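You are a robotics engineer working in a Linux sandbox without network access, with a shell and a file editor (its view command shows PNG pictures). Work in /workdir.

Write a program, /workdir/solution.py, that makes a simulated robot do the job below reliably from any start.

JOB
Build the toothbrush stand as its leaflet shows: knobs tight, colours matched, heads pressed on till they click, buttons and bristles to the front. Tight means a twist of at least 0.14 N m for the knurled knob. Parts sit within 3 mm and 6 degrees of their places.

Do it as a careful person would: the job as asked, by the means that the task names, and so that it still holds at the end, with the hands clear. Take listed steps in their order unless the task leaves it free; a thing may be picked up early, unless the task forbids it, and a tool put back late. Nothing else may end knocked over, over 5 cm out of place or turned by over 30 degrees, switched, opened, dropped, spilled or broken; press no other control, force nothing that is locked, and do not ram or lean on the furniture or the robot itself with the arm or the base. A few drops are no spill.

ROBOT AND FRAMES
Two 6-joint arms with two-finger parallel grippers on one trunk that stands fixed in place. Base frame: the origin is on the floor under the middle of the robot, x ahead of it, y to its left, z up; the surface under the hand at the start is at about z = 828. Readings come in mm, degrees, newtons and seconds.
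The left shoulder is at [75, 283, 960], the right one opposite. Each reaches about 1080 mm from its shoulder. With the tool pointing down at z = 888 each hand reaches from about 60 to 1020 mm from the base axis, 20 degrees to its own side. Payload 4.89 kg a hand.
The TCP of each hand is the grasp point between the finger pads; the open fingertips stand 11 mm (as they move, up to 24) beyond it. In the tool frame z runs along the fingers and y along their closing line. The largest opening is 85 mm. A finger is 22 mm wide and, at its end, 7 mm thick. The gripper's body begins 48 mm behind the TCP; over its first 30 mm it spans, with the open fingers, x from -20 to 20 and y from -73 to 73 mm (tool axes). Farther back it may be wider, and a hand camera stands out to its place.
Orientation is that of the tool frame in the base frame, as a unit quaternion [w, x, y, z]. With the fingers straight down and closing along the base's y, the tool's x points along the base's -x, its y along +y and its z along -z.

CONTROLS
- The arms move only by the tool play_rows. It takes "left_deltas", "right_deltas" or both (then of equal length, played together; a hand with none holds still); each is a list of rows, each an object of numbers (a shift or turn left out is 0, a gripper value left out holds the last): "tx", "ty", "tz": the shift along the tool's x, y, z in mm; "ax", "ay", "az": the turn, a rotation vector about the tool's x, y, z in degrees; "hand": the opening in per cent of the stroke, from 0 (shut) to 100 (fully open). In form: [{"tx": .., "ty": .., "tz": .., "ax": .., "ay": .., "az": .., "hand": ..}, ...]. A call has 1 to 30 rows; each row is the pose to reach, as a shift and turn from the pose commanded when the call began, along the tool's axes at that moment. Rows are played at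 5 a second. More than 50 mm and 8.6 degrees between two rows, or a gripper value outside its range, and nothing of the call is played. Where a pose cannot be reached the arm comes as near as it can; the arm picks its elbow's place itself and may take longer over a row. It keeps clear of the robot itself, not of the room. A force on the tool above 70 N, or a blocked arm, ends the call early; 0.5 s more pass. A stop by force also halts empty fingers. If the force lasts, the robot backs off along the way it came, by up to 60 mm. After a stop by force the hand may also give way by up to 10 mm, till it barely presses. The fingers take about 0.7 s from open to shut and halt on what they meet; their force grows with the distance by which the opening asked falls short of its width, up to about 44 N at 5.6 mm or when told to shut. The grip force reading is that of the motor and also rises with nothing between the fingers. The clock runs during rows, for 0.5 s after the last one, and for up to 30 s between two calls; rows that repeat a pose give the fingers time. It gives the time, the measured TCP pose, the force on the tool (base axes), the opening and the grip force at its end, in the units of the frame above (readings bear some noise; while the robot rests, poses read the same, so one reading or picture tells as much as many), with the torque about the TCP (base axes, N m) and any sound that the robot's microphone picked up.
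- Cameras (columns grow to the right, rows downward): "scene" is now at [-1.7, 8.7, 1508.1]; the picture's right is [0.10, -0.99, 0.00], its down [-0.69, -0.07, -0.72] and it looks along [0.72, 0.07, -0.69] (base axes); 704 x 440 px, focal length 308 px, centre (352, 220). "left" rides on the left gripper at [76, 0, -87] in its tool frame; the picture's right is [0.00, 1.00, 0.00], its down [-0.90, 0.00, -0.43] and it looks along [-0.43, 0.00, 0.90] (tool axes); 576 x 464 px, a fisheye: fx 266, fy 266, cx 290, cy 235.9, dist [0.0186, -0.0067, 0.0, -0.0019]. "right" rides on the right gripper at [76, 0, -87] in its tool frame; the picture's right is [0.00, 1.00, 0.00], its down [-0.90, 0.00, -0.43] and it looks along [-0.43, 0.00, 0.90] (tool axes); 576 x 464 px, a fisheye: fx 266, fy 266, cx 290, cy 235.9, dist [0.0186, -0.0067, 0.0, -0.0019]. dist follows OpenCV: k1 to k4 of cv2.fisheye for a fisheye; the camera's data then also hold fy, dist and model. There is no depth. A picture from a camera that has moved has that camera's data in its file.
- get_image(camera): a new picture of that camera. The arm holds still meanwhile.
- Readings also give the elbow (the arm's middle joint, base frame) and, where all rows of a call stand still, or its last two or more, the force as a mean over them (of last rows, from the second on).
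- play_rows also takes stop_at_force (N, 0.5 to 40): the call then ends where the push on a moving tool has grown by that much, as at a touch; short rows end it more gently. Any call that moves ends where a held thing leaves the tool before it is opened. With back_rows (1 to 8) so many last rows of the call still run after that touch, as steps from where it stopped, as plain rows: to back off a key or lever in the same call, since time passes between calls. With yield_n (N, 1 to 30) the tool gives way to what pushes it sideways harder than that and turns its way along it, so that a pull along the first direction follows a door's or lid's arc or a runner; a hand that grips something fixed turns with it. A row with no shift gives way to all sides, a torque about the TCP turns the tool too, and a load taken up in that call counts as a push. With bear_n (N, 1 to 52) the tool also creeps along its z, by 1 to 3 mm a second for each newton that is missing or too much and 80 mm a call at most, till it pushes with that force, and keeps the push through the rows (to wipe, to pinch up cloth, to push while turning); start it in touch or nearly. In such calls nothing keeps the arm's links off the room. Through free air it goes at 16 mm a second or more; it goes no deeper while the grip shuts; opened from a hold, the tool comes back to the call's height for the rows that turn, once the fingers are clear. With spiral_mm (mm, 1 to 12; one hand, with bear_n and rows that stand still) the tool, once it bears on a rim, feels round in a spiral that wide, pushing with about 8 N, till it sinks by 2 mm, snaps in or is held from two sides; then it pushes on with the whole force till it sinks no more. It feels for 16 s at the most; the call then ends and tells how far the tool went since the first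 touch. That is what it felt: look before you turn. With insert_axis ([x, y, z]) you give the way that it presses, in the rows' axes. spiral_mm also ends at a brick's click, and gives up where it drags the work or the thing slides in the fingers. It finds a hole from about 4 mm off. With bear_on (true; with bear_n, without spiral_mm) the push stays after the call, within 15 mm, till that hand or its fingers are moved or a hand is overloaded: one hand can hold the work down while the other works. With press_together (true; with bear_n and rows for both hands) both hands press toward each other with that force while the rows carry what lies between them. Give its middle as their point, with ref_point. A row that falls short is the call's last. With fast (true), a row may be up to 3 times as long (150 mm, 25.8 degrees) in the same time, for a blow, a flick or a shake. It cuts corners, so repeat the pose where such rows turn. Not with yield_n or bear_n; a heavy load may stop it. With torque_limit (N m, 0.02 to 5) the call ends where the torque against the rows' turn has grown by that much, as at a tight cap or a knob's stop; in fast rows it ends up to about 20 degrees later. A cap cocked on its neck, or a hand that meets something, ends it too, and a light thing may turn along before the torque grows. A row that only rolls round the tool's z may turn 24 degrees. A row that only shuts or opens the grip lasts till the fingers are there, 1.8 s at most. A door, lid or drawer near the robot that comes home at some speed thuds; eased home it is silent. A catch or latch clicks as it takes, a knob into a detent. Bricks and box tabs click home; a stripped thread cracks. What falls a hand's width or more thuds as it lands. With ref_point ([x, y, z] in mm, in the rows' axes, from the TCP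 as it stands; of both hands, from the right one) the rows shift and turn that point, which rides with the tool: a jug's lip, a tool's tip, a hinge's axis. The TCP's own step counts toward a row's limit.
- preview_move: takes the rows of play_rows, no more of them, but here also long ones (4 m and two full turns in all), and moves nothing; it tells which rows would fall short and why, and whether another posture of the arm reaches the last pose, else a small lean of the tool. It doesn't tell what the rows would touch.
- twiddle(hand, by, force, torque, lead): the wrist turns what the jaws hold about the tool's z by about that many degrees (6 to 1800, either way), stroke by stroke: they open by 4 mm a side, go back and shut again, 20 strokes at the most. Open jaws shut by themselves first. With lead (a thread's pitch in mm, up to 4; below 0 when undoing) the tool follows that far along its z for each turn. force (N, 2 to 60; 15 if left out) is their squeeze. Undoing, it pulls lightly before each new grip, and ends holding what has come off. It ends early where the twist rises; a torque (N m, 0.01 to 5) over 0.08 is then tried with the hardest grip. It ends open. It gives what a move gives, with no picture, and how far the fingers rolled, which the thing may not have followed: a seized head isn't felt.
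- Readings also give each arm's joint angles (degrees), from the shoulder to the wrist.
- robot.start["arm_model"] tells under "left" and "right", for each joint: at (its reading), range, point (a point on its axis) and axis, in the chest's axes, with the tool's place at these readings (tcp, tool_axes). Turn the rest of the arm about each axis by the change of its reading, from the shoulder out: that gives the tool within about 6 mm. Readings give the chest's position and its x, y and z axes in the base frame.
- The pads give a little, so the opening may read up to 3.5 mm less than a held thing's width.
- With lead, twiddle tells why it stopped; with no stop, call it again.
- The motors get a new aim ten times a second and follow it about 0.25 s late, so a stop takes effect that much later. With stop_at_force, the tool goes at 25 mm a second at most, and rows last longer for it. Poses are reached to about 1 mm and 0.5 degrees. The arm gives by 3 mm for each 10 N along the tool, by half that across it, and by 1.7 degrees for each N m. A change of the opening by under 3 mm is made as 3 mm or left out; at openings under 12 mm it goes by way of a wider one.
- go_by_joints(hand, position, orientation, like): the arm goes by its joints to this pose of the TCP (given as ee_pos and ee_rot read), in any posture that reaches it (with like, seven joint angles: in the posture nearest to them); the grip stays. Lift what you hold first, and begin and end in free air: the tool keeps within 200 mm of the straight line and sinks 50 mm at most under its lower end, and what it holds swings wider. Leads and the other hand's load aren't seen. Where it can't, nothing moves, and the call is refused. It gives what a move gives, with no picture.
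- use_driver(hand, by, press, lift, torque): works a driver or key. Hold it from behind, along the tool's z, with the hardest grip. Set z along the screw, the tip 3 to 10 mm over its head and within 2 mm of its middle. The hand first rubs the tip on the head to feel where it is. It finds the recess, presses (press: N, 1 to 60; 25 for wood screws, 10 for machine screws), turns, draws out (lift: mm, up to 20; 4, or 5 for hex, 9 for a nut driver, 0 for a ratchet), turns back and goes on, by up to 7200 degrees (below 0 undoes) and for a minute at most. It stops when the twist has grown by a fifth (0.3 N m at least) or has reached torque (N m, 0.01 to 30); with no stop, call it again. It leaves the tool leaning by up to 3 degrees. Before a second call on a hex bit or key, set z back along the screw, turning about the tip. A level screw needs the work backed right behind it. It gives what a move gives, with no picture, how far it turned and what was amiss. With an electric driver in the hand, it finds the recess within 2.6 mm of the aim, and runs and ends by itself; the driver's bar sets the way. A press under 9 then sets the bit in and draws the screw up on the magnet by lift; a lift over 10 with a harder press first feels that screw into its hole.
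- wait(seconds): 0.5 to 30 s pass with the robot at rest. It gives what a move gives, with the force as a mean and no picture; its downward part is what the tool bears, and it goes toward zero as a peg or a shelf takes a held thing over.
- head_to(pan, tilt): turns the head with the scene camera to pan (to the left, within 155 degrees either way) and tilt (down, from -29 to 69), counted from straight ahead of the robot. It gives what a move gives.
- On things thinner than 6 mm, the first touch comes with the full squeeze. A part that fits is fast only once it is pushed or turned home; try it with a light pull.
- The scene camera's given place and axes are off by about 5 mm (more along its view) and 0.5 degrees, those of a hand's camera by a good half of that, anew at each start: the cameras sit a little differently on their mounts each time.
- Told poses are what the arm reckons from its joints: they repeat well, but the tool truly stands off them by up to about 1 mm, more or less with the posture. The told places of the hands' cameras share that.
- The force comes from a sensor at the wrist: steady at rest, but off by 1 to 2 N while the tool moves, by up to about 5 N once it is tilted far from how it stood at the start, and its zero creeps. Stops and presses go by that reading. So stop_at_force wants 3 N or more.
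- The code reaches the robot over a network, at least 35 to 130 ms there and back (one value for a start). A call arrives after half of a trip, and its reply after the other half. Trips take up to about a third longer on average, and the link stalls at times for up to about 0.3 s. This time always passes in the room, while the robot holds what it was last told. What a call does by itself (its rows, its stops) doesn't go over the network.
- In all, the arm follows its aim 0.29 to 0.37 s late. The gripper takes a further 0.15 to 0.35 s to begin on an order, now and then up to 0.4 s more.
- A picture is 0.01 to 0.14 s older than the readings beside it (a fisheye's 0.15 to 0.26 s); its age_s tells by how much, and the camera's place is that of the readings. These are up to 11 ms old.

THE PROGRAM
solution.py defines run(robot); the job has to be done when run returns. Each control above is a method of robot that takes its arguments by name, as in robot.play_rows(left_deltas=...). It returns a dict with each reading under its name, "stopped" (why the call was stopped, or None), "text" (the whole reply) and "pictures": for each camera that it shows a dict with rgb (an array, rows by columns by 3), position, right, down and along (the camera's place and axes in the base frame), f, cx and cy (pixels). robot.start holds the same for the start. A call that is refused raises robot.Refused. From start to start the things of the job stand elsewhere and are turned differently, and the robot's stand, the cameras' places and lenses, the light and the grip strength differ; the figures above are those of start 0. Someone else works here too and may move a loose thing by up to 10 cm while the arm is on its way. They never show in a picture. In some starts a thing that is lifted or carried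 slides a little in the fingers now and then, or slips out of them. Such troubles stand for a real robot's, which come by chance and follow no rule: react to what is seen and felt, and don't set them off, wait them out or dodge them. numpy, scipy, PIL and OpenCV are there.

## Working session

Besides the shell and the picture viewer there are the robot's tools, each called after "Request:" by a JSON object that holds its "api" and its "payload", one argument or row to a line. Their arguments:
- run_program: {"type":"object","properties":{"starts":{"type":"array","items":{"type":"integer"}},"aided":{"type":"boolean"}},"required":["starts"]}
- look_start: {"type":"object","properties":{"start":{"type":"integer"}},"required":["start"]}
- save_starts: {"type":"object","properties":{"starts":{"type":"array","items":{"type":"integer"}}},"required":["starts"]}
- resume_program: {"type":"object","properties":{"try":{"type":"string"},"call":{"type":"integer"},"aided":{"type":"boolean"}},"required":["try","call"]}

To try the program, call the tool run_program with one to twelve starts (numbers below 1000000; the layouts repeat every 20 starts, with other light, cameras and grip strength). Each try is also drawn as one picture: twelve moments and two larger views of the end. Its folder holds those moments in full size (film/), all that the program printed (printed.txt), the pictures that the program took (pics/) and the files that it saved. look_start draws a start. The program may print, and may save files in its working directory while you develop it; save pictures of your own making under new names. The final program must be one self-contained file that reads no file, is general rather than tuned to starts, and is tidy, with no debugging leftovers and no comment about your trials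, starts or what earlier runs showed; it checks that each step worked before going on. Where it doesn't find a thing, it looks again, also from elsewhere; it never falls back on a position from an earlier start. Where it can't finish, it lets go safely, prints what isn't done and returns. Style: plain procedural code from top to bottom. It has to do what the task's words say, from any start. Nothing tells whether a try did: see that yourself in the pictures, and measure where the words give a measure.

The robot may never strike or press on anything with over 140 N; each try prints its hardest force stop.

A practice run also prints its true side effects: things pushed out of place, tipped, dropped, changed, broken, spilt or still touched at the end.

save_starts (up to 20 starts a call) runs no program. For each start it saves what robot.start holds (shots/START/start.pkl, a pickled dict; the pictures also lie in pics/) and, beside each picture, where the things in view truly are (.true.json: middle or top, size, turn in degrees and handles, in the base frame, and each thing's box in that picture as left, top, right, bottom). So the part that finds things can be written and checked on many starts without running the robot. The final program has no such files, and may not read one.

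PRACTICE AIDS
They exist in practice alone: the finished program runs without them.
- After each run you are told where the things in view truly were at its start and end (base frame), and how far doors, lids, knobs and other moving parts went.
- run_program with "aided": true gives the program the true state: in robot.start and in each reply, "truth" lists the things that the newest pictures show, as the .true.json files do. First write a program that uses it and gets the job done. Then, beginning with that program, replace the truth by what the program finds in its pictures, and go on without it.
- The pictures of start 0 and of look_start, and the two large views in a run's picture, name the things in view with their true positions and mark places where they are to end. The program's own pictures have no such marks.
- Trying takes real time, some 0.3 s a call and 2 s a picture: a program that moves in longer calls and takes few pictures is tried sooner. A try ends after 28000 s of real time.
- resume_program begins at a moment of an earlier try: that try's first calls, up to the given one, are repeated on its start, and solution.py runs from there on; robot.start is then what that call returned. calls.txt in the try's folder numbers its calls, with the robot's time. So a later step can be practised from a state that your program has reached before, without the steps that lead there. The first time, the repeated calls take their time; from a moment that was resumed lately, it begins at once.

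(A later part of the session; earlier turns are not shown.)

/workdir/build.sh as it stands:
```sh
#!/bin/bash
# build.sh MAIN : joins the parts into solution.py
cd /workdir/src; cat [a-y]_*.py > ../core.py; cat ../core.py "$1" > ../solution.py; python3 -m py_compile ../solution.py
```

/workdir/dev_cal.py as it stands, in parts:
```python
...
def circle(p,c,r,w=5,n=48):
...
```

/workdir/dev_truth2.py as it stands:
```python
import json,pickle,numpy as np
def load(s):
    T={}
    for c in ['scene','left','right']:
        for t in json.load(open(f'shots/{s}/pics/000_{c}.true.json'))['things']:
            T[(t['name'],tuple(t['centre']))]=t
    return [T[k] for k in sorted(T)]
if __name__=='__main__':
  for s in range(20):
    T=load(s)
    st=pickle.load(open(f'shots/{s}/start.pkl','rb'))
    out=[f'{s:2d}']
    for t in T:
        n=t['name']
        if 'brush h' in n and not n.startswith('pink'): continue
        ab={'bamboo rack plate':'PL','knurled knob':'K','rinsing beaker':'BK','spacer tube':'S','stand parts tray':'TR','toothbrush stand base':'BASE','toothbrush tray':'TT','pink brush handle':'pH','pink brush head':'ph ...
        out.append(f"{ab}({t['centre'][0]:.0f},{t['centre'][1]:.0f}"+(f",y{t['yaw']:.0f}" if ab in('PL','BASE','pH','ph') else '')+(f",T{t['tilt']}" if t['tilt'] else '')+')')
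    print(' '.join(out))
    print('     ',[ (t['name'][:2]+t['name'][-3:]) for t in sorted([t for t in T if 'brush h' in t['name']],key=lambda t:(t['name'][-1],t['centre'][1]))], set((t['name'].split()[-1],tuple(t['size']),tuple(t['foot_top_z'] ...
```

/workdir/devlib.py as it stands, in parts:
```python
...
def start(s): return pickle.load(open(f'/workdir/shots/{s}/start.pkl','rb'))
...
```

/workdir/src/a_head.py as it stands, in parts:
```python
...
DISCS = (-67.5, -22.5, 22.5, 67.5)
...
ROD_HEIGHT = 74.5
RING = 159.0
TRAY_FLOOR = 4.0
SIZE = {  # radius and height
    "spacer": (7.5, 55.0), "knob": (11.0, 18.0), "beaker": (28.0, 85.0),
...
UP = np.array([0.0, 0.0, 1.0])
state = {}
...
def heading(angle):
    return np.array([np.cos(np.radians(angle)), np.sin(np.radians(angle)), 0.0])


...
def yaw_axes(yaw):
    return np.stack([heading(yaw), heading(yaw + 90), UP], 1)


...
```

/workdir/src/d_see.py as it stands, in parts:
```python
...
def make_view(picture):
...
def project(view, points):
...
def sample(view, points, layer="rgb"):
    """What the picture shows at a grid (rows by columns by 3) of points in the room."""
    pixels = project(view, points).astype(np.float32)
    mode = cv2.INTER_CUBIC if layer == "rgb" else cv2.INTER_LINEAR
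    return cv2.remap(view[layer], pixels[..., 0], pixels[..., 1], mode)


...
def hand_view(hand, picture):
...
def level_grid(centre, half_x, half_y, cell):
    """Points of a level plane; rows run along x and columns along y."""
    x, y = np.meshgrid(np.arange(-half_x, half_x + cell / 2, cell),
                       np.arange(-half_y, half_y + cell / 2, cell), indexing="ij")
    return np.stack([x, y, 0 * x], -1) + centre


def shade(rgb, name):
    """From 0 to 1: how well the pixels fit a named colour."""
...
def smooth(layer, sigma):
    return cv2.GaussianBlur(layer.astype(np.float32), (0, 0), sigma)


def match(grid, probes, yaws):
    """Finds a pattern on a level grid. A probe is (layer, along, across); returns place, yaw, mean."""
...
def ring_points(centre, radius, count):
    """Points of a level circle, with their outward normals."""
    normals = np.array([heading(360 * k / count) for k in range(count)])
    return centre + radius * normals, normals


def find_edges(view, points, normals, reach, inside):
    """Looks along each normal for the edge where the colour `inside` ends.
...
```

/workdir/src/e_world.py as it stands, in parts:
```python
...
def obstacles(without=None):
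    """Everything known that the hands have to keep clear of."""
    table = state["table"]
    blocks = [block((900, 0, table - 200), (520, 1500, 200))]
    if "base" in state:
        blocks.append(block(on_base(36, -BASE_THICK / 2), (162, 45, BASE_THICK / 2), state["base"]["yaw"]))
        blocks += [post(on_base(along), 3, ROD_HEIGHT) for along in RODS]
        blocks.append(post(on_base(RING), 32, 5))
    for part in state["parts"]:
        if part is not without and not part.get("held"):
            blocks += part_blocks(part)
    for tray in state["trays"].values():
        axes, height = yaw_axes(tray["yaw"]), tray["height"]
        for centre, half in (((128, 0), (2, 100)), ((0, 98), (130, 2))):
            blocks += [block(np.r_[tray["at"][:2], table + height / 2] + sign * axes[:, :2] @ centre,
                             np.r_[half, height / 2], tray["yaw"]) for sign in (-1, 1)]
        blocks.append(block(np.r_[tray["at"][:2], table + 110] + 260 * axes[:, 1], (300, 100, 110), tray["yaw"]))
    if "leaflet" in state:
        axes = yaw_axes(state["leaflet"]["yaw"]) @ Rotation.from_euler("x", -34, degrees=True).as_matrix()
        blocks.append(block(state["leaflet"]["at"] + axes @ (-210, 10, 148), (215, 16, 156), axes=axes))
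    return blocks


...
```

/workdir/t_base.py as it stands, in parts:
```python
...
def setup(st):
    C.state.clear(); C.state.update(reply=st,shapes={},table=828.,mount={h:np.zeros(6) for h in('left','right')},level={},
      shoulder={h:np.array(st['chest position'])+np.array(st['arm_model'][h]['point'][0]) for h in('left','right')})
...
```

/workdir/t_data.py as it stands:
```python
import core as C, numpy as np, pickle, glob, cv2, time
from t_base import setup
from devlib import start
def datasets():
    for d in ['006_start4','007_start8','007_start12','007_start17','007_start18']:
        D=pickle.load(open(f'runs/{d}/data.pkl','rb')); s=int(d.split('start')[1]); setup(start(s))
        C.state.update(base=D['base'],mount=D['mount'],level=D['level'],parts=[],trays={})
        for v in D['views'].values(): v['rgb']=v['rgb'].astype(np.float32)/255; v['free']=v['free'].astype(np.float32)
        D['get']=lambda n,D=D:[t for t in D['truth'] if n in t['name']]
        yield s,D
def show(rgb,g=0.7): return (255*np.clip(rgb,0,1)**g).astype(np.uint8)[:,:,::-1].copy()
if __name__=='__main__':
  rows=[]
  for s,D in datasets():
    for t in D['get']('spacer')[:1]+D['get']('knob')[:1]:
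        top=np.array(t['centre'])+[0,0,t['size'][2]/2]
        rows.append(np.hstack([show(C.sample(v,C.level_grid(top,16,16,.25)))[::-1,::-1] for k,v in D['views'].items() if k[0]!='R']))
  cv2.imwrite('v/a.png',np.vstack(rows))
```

View /workdir/v/a.png

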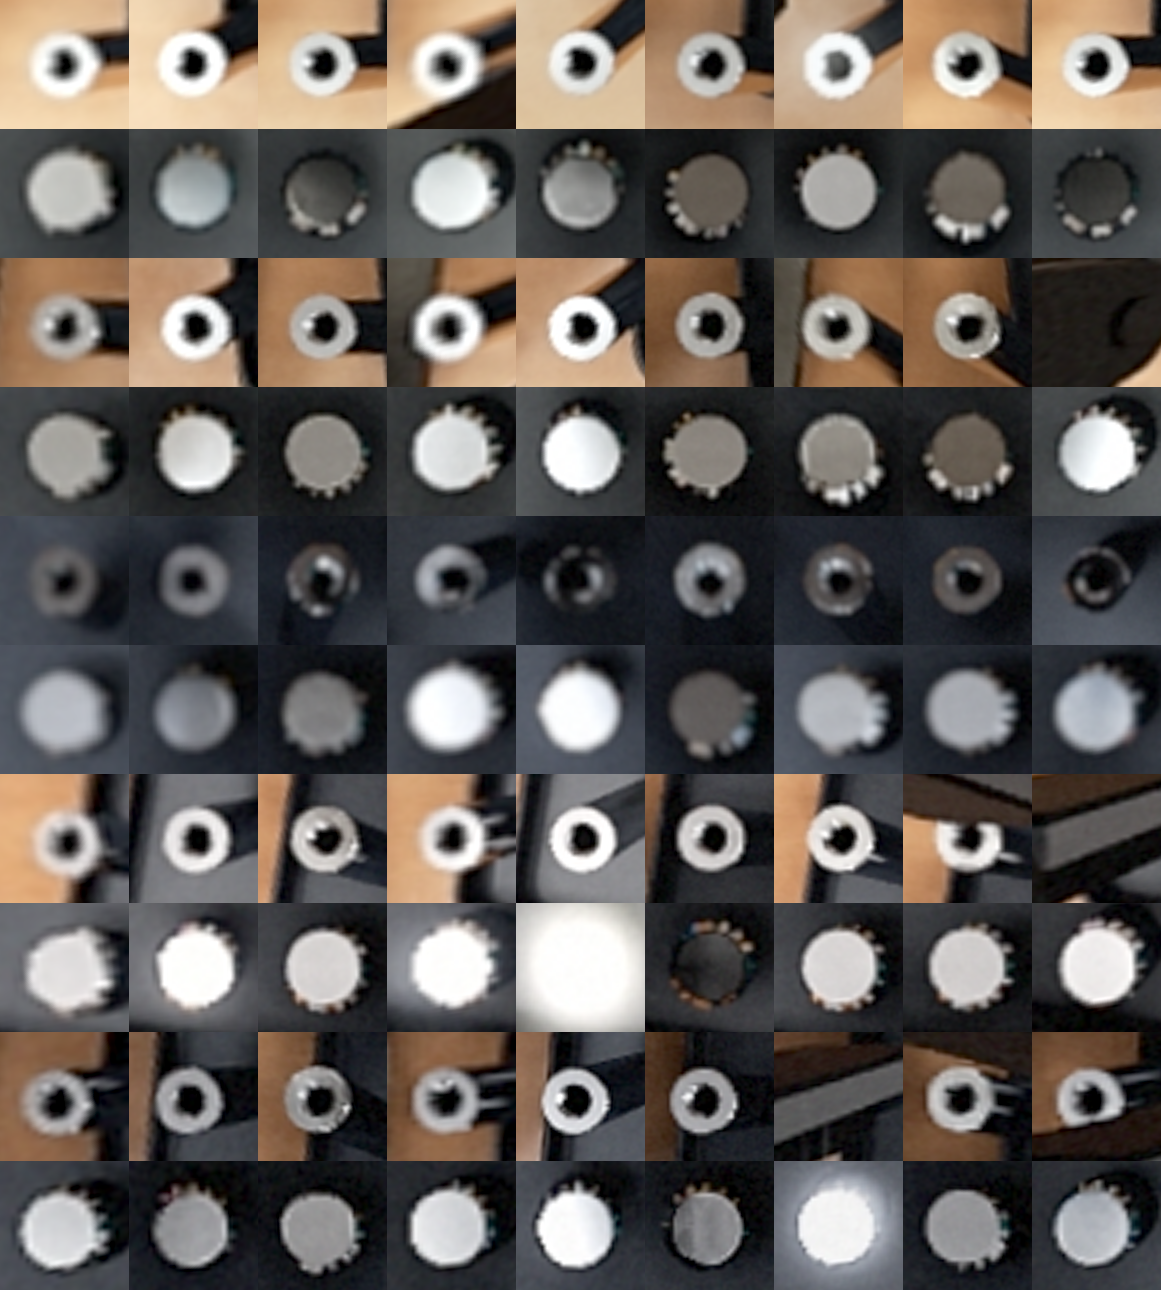

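```bash
cd /workdir/src; cat > f_find.py <<'E'

# ---------------------------------------------------------------- finding the parts

def layers(views, grid, names):
    """For each colour, how well it fits at the grid's points, averaged over the views that see them."""
    totals, seen = {name: 0.0 for name in names}, 0.0
    for view in views:
        rgb, free = sample(view, grid), sample(view, grid, "free")
        seen = seen + free
        for name in names:
            totals[name] = totals[name] + shade(rgb, name) * free
    return [smooth((totals[name] + 0.03) / (seen + 0.1), 1) for name in names]


def spot_leaflet(view, near):
    """The lower right corner of the leaflet, which stands to the left of the given point."""
    grid = level_grid(np.r_[near[:2] + (-60, 280), state["table"]], 240, 300, 3.0)
    white, = layers([view], grid, ["white"])
    other = 1 - white
    probes = [(white, -along, 5) for along in (8, 14, 25, 45, 70, 100)]
    probes += [(other, -along, -7) for along in (-10, 5, 25, 45, 70, 100)]
    probes += [(other, 10, 0), (other, 10, 4), (other, 20, 4), (other, 30, 0)]
    at, yaw, score = match(grid, probes, range(-102, -77, 2))
    return {"at": at, "yaw": yaw} if score > 0.8 else None


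def spot_tray(views, near, colour, height):
    """A tray of the given colour and height."""
    grid = level_grid(np.r_[near[:2], state["table"] + height - 4], 270, 300, 3.0)
    inside, = layers(views, grid, [colour])
    outside = 1 - inside
    rim = [(sign * 130, across, sign, 0) for sign in (-1, 1) for across in (-80, -50, -20, 10, 30)]
    rim += [(along, -100, 0, -1) for along in range(-105, 106, 30)]
    probes = [(layer, along + out * x, across + out * y)
              for along, across, x, y in rim for layer, out in ((inside, -4), (outside, 6))]
    at, yaw, score = match(grid, probes, range(-120, -59, 2))
    return {"at": at, "yaw": yaw, "height": height} if score > 0.7 else None


def plate_outline():
    """Points on the plate's edges, in its own frame, with the normals that leave the wood."""
    points = [(along, side * 24.0, 0) for along in np.arange(-112, 113, 7.0) for side in (-1, 1)]
    normals = [(0, np.sign(point[1]), 0) for point in points]
    for across in np.arange(-18, 19, 3.0):
        points += [(-120, across, 0), (120, across, 0)]
        normals += [(-1, 0, 0), (1, 0, 0)]
    for along in DISCS:
        rim, outward = ring_points(np.array([along, 0, 0]), PLATE_HOLE, 24)
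        points += list(rim)
        normals += list(-outward)
    return np.array(points, float), np.array(normals, float)


def fit_plate(view, top, yaw, level=True):
    """Fits the plate's upper face to the picture. Returns its middle, its axes and the share that fits.

    Only edges whose walls are turned away from the camera count. With level off, the plate
    may also have sunk and dipped at one end.
    """
    outline, outward = plate_outline()

    def frame(q):
        return yaw_axes(q[3]) @ Rotation.from_euler("y", q[4], degrees=True).as_matrix()

    guess = np.r_[top, yaw, 0.0]
    found, share = guess.copy(), 0.0
    stiffness = np.array([0, 0, 30, 0, 30] if level else [0, 0, 0.05, 0, 0.05])
    for reach in (5, 3, 2, 2):
        points, normals = found[:3] + outline @ frame(found).T, outward @ frame(found).T
        edges, clear = find_edges(view, points, normals, reach, "bamboo")
        sight = view["place"] - points
        shown = ((sight * normals).sum(1) < 0.06 * sight[:, 2]) & (sample(view, points[None], "free")[0] > 0.9)
        clear &= shown
        if clear.sum() < 15:
            return found[:3], frame(found), 0.0
        rays = edges[clear] - view["place"]

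        def misses(q):
            axes = frame(q)
            hits = view["place"] + rays * (((q[:3] - view["place"]) @ axes[:, 2]) / (rays @ axes[:, 2]))[:, None]
            return np.r_[(((hits - q[:3]) @ axes - outline[clear]) * outward[clear]).sum(1), (q - guess) * stiffness]

        fit = least_squares(misses, found, loss="cauchy", f_scale=0.15 * reach)
        found, share = fit.x, (np.abs(fit.fun[:-5]) < 0.7).sum() / shown.sum()
    return found[:3], frame(found), share


def spot_plate(view, near, top, spread=150):
    """The plate, if its upper face lies level at that height."""
    grid = level_grid(np.r_[near[:2], top], spread + 125, spread + 125, 2.5)
    wood, = layers([view], grid, ["bamboo"])
    other = 1 - wood
    probes = [(wood, along, across) for along in (-115, -92, -45, 0, 45, 92, 115) for across in (-19, 19)]
    probes += [(other, along, across) for along in (-92, -30, 30, 92) for across in (-31, 31)]
    probes += [(other, along, across) for along in (-127, 127) + DISCS for across in (-4, 4)]
    at, yaw, score = match(grid, probes, range(-180, 0, 2))
    if score < 0.7:
        return None
    at, axes, share = fit_plate(view, at, yaw)
    return {"at": at - UP * 8, "yaw": np.degrees(np.arctan2(axes[1, 0], axes[0, 0]))} if share > 0.45 else None


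def tops(views, grid):
    """The brightness, without colour, of what lies level on the grid, averaged over the views."""
    total, seen = 0.0, 0.0
    for view in views:
        free = sample(view, grid, "free")
        total, seen = total + np.sqrt(np.clip(sample(view, grid).min(2), 0, 0.75)) * free, seen + free
    return ((total + 0.01) / (seen + 0.04)).astype(np.float32)


def match_top(views, kind, centre, spread, cell):
    """Places on a level plane that look like the shiny top of a spacer or knob, the best first."""
    inner, outer = (3.7, 7.5) if kind == "spacer" else (-1, 9.5)
    size = outer + 3
    radii = np.linalg.norm(level_grid(np.zeros(3), size, size, cell), axis=2)
    pattern = (np.clip(outer - radii + 0.5, 0, 1) * np.clip(radii - inner + 0.5, 0, 1)).astype(np.float32)
    grid = level_grid(centre, spread + size, spread + size, cell)
    picture, edge = tops(views, grid), len(pattern) // 2
    pattern -= pattern.mean()
    contrast = cv2.matchTemplate(picture, pattern, cv2.TM_CCORR) / (pattern ** 2).sum()
    score = cv2.matchTemplate(picture, pattern, cv2.TM_CCOEFF_NORMED) * np.clip(contrast / 0.12, 0, 1)
    places = grid[edge:edge + score.shape[0], edge:edge + score.shape[1]]
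    found = []
    for _ in range(4):
        best = places.reshape(-1, 3)[score.argmax()].copy()
        found.append((best, float(score.max())))
        score[np.linalg.norm(places - best, axis=2) < 2 * outer] = -1
    return found

E
sed -i 's/^RING = 159.0/RING = 159.0\nPLATE_HOLE = 13.75/' a_head.py; ../build.sh z_none.py; cd ..
cat > t_det.py <<'E'
from t_data import *
np.set_printoptions(precision=2,suppress=True)
for s,D in datasets():
    V=D['views']; b=D['base']['at']; near=b+[0,290,0]
    pl=D['get']('plate')[0]; tray=np.array(pl['centre'])-65*C.heading(pl['yaw']+90)
    print('==',s,'tray',tray,pl['yaw'])
    print(' leaflet',[ (lambda r:None if r is None else (r['at'][:2].round().tolist(),r['yaw']))(C.spot_leaflet(V[k],near)) for k in('La','Lb','Lc')])
    print(' tray',[ (lambda r:None if r is None else ((r['at']-tray)[:2].round().tolist(),r['yaw']))(C.spot_tray([V[k]],near,'black',18)) for k in('La','Lb','Lc','Ld')])
    print(' plate',[ (lambda r:None if r is None else ((r['at']-pl['centre'])[:2].round(2).tolist(),round(float(r['yaw']),2)))(C.spot_plate(V[k],near,854)) for k in('La','Lb','Lc','Ld','Le')])
    vs=[V[k] for k in('Lb','Lc','Ld','Le')]
    for kind,z in(('spacer',887),('knob',850)):
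        T=np.array([t['centre'] for t in D['get'](kind)])
        r=C.match_top(vs,kind,np.r_[tray[:2],z],170,1.)
        print(' ',kind,[(round(np.linalg.norm((T-p)[:,:2],axis=1).min()),round(sc,2)) for p,sc in r])
        for t in T:
            f=lambda vs:(lambda p,sc:f"{p[0]-t[0]:.1f},{p[1]-t[1]:.1f}({sc:.2f})")(*C.match_top(vs,kind,np.r_[t[:2],z],4,.2)[0])
            print('     ',f(vs),'|',*[f([V[k]]) for k in V if k[0]!='R' and k!='La'])
E
python3 t_det.py
```

```text
== 4 tray [808.04 254.27 850.  ] -92.0
 leaflet [([956.0, 695.0], -90.0), ([956.0, 695.0], -90.0), ([959.0, 695.0], -88.0)]
 tray [([4.0, -4.0], -92.0), ([4.0, -1.0], -92.0), ([4.0, -1.0], -92.0), ([4.0, -4.0], -92.0)]
 plate [([0.23, -0.14], -91.8), ([0.49, 0.31], -91.77), ([-0.02, 0.23], -91.75), ([0.14, 0.31], -91.92), ([0.37, 0.44], -91.71)]
  spacer [(1, 0.78), (1, 0.52), (104, 0.51), (106, 0.51)]
      0.5,-0.1(0.55) | 0.5,-0.1(0.45) 0.1,-0.3(0.56) 0.5,0.9(0.63) 0.7,-0.5(0.53) -0.1,-0.5(0.72) -0.3,-0.1(0.65) -0.3,0.1(0.70) -0.1,-0.1(0.55)
      0.5,-0.1(0.80) | 0.7,-0.1(0.81) -0.1,-0.3(0.72) 0.5,0.7(0.72) 0.9,-0.3(0.76) -0.5,-1.3(0.76) 0.3,-0.1(0.85) 0.1,0.1(0.79) -0.3,-0.3(0.77)
  knob [(1, 0.92), (1, 0.92), (122, 0.62), (139, 0.52)]
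      0.1,0.1(0.92) | 0.9,0.1(0.92) -1.9,-0.1(0.54) 0.7,-0.1(0.90) 0.3,0.3(0.88) -0.9,0.9(0.84) 0.7,0.1(0.97) -1.9,-0.1(0.79) -3.9,-0.5(0.06)
      -0.7,0.5(0.92) | -0.1,2.1(0.71) -1.9,-0.1(0.83) -0.3,0.3(0.90) -0.5,0.1(0.85) -0.7,0.7(0.81) -0.3,0.7(0.91) -0.5,0.3(0.90) -1.1,0.1(0.79)
== 8 tray [665.25 314.33 850.  ] -85.0
 leaflet [([542.0, 508.0], -96.0), ([806.0, 745.0], -88.0), ([542.0, 508.0], -94.0)]
 tray [([3.0, 1.0], -86.0), ([3.0, 1.0], -84.0), ([3.0, 1.0], -86.0), ([3.0, 1.0], -84.0)]
 plate [([-0.28, 0.57], -84.94), ([-0.33, 0.08], -84.92), ([-0.42, 0.5], -84.86), ([0.0, 0.61], -85.07), ([-0.39, 0.43], -84.9)]
  spacer [(0, 0.81), (0, 0.69), (88, 0.68), (48, 0.67)]
      -1.1,-0.3(0.71) | -1.1,-0.9(0.63) -1.3,-0.5(0.69) -1.1,0.5(0.74) -1.1,-0.7(0.63) -0.7,-0.3(0.79) -1.5,0.3(0.83) -1.5,-0.5(0.76) -3.9,-3.9(0.00)
      -0.3,-0.3(0.82) | -0.1,-0.5(0.78) -0.3,-0.1(0.80) -0.5,-0.3(0.74) -0.3,-0.3(0.74) -0.3,0.7(0.84) -2.1,-0.1(0.73) -1.7,0.3(0.74) -0.5,-0.3(0.64)
  knob [(0, 0.97), (0, 0.93), (76, 0.59), (117, 0.52)]
      -0.3,-0.3(0.97) | -0.3,-0.7(0.97) -0.5,-0.3(0.96) 0.1,0.1(0.93) -0.5,-0.1(0.95) -0.5,0.7(0.93) -1.5,-0.1(0.80) -2.3,-0.1(0.77) -0.3,-0.3(0.92)
      -0.7,-0.7(0.93) | -0.1,-1.3(0.88) -2.5,-0.7(0.83) -0.3,-0.5(0.90) -0.7,-0.3(0.87) -1.7,0.9(0.83) -3.9,-3.1(0.01) -0.9,-0.1(0.87) -0.3,-0.1(0.92)
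== 12 tray [620.16 347.53 850.  ] -94.0
 leaflet [([540.0, 551.0], -88.0), ([540.0, 551.0], -88.0), ([540.0, 551.0], -90.0)]
 tray [([1.0, -1.0], -94.0), ([1.0, -1.0], -94.0), ([1.0, -1.0], -94.0), ([4.0, -1.0], -94.0)]
 plate [([0.57, 1.56], -93.9), ([0.57, 0.92], -93.89), ([0.64, 1.02], -93.94), ([0.77, 1.2], -93.94), ([0.71, 1.19], -93.95)]
  spacer [(1, 0.81), (1, 0.79), (66, 0.54), (40, 0.52)]
      0.3,1.1(0.80) | -0.1,0.1(0.79) -0.9,1.3(0.67) 0.9,0.5(0.66) 0.7,1.9(0.64) -0.5,0.3(0.78) -0.9,-0.3(0.73) -0.3,-0.1(0.79) 2.3,-0.5(0.04)
      0.1,0.7(0.78) | 0.5,1.1(0.59) -0.3,0.9(0.77) 1.7,-0.7(0.68) -0.1,0.9(0.81) -1.7,-0.1(0.49) 0.1,0.3(0.79) -0.9,0.9(0.81) 0.5,0.7(0.83)
  knob [(1, 0.93), (1, 0.91), (150, 0.52), (98, 0.51)]
      -0.5,0.5(0.93) | -0.9,-0.1(0.90) -1.1,0.3(0.94) -0.1,0.7(0.89) -0.5,0.5(0.90) -1.5,-0.3(0.86) -0.5,0.3(0.87) -0.1,-0.1(0.91) -0.5,0.5(0.93)
      -0.9,0.7(0.90) | -1.9,0.5(0.89) -2.9,-0.3(0.75) -0.3,0.5(0.92) -0.1,1.3(0.85) -1.3,0.1(0.84) -1.7,-1.3(0.74) -1.9,-1.1(0.78) -0.5,0.5(0.94)
== 17 tray [666.8  356.17 850.  ] -99.0
 leaflet [([564.0, 555.0], -90.0), ([852.0, 645.0], -88.0), ([567.0, 552.0], -90.0)]
 tray [([-1.0, -3.0], -100.0), ([2.0, -0.0], -98.0), ([2.0, -0.0], -98.0), ([2.0, -3.0], -98.0)]
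 plate [([-1.68, -0.65], -98.88), ([-0.95, -0.56], -98.85), ([-1.32, -0.12], -98.83), ([-0.51, -0.36], -98.97), ([-0.66, -0.04], -98.84)]
  spacer [(0, 0.78), (1, 0.77), (47, 0.63), (57, 0.59)]
      -0.1,-0.9(0.78) | -0.3,-0.9(0.69) -0.5,-1.1(0.77) 0.1,-0.7(0.68) 0.1,-0.9(0.68) 0.1,-0.9(0.85) -0.1,-1.1(0.77) -0.9,-0.7(0.59) -3.9,3.9(0.01)
      0.5,0.1(0.78) | -0.7,-0.9(0.12) -0.7,-0.1(0.78) 0.7,-0.5(0.81) 0.9,0.7(0.67) -0.1,0.3(0.76) 0.3,-0.5(0.84) -0.1,-0.1(0.79) 2.3,-1.7(0.14)
  knob [(0, 0.93), (1, 0.91), (156, 0.62), (81, 0.52)]
      -0.1,-0.1(0.92) | -0.3,-0.5(0.87) -0.1,-0.1(0.95) 0.3,0.1(0.83) -3.9,4.1(0.10) 2.9,-1.5(0.37) 0.1,-0.1(0.94) 0.1,0.1(0.95) 0.7,-0.5(0.92)
      -0.5,-0.9(0.94) | -1.1,-0.9(0.91) -0.7,-1.7(0.81) -0.1,-1.1(0.90) -0.1,-0.7(0.86) -0.9,-1.1(0.84) -0.3,-1.1(0.84) -0.5,-1.7(0.77) 0.3,-1.1(0.93)
== 18 tray [665.25 301.67 850.  ] -95.0
 leaflet [([850.0, 599.0], -92.0), ([850.0, 596.0], -92.0), ([565.0, 497.0], -90.0)]
 tray [([-2.0, -1.0], -96.0), ([1.0, 2.0], -94.0), ([1.0, -1.0], -96.0), ([1.0, -1.0], -96.0)]
 plate [([-1.17, 0.88], -94.7), ([-1.19, 1.06], -94.66), ([-1.21, 1.19], -94.74), ([-0.63, 0.89], -94.75), ([-0.68, 1.6], -94.82)]
  spacer [(0, 0.84), (1, 0.82), (39, 0.63), (70, 0.61)]
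      -1.1,0.9(0.83) | -1.1,0.7(0.81) -1.1,0.7(0.75) -1.1,1.1(0.78) -0.9,1.1(0.78) -1.1,1.1(0.86) -3.9,0.7(0.01) -0.7,1.5(0.83) -0.1,1.5(0.65)
      -0.1,-0.1(0.85) | -0.3,-0.5(0.73) -0.3,0.1(0.83) 0.1,0.1(0.79) -0.3,0.1(0.75) -0.9,-0.1(0.76) 0.3,-0.1(0.85) -0.1,0.3(0.76) 0.1,0.3(0.83)
  knob [(1, 0.97), (1, 0.95), (207, 0.69), (150, 0.53)]
      -0.7,0.9(0.97) | -0.9,0.5(0.95) -1.3,0.9(0.95) -0.5,1.1(0.96) -0.9,1.3(0.93) -0.3,0.7(0.89) 0.1,0.3(0.88) -0.5,0.9(0.93) -0.5,1.1(0.94)
      -1.1,0.5(0.96) | -1.1,0.3(0.96) -2.7,0.1(0.84) -0.7,-0.1(0.92) -0.5,1.3(0.88) -2.1,1.3(0.87) -0.5,-1.3(0.07) -1.9,-0.7(0.80) -0.9,0.1(0.92)
```

```bash
cd /workdir/src; python3 - <<'E'
s=open('f_find.py').read()
a=s.index('def spot_leaflet'); b=s.index('def spot_tray')
s=s[:a]+'''def spot_leaflet(view, near):
    """The lower right corner of the leaflet, which leans back to the left of the given point."""
    probes = []
    for height in (6, 30, 60, 90, 120):
        grid = level_grid(np.r_[near[:2] + (-60, 300), state["table"] + height], 220, 280, 3.0)
        white, = layers([view], grid, ["white"])
        other, back = 1 - white, height * np.tan(np.radians(LEAFLET_LEAN))
        probes += [(white, -6, back), (white, -12, back), (other, 6, back), (other, 14, back)]
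        if height == 6:
            probes += [(layer, -along, across) for along in (30, 60, 100, 140)
                       for layer, across in ((white, back), (other, -12))]
    at, yaw, score = match(grid, probes, range(-102, -77, 2))
    return {"at": np.r_[at[:2], state["table"]], "yaw": yaw} if score > 0.72 else None


'''+s[b:]
open('f_find.py','w').write(s)
s=open('a_head.py').read().replace('TRAY_FLOOR = 4.0','TRAY_FLOOR = 4.0\nLEAFLET_LEAN = 33.0');open('a_head.py','w').write(s)
s=open('e_world.py').read().replace('"x", -34,','"x", LEAFLET_LEAN - 90,').replace('(-210, 10, 148), (215, 16, 156)','(-210, 148, -8), (215, 156, 14)').replace('LEAFLET_LEAN - 90','90 - LEAFLET_LEAN');open('e_world.py','w').write(s)
E
../build.sh z_none.py; cd ..; cat > t_leaf.py <<'E'
from t_data import *
from dev_truth2 import load as truth
ims=[]
for s in range(20):
    st=start(s); setup(st); pl=[t for t in truth(s) if 'plate' in t['name']][0]; tray=np.array(pl['centre'])-65*C.heading(pl['yaw']+90)
    out=[]
    for cam in('scene','left'):
        v=C.make_view(st['pictures'][cam]) if cam=='scene' else C.hand_view(cam,st['pictures'][cam])
        r=C.spot_leaflet(v,tray); out.append(None if r is None else ((r['at']-tray)[:2].round().tolist(),r['yaw']))
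        if r and s in(2,4,7,8,11,17):
            C.state.update(leaflet=r,parts=[],trays={}); B=C.obstacles()[-1]; A=B[3:12].reshape(3,3); im=show(v['rgb'],1)
            cs=np.array([[-420,0,0],[0,0,0],[0,297,0],[-420,297,0],[-420,0,0]])
            P=np.concatenate([np.linspace(cs[i],cs[i+1],30) for i in range(4)])@A.T+r['at']
            for u in C.project(v,P): cv2.circle(im,(int(u[0]),int(u[1])),1,(0,0,255),-1)
            ims.append(im[20:320,:320] if cam=='scene' else im[20:320,256:])
    print(s,out)
while len(ims)%6: ims.append(ims[0]*0)
cv2.imwrite('v/a.png',np.vstack([np.hstack(ims[i:i+6]) for i in range(0,len(ims),6)]))
E
python3 t_leaf.py
```

```text
0 [([-112.0, 185.0], -88.0), ([-79.0, 257.0], -88.0)]
1 [([-73.0, 206.0], -88.0), ([-28.0, 230.0], -88.0)]
2 [([8.0, 215.0], -90.0), ([-103.0, 161.0], -88.0)]
3 [([-97.0, 206.0], -88.0), ([-52.0, 248.0], -86.0)]
4 [([-133.0, 209.0], -88.0), ([-112.0, 209.0], -88.0)]
5 [([-70.0, 176.0], -90.0), ([-85.0, 167.0], -90.0)]
6 [([-100.0, 161.0], -88.0), ([-103.0, 170.0], -88.0)]
7 [([-94.0, 140.0], -86.0), ([-37.0, 200.0], -84.0)]
8 [([-103.0, 188.0], -94.0), ([-58.0, 233.0], -92.0)]
9 [([-85.0, 218.0], -88.0), ([-28.0, 275.0], -84.0)]
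10 [([-106.0, 140.0], -88.0), ([-103.0, 149.0], -88.0)]
11 [([-67.0, 173.0], -84.0), ([-85.0, 377.0], -88.0)]
12 [([-70.0, 212.0], -88.0), ([-70.0, 200.0], -86.0)]
13 [([-130.0, 179.0], -92.0), ([-130.0, 194.0], -90.0)]
14 [([-19.0, 260.0], -90.0), ([-52.0, 269.0], -90.0)]
15 [([-100.0, 197.0], -90.0), ([-43.0, 233.0], -88.0)]
16 [([-82.0, 191.0], -88.0), ([-94.0, 197.0], -88.0)]
17 [([-73.0, 206.0], -86.0), ([-28.0, 254.0], -84.0)]
18 [([-79.0, 194.0], -88.0), ([-49.0, 254.0], -88.0)]
19 [([-100.0, 221.0], -88.0), ([-52.0, 254.0], -88.0)]
```

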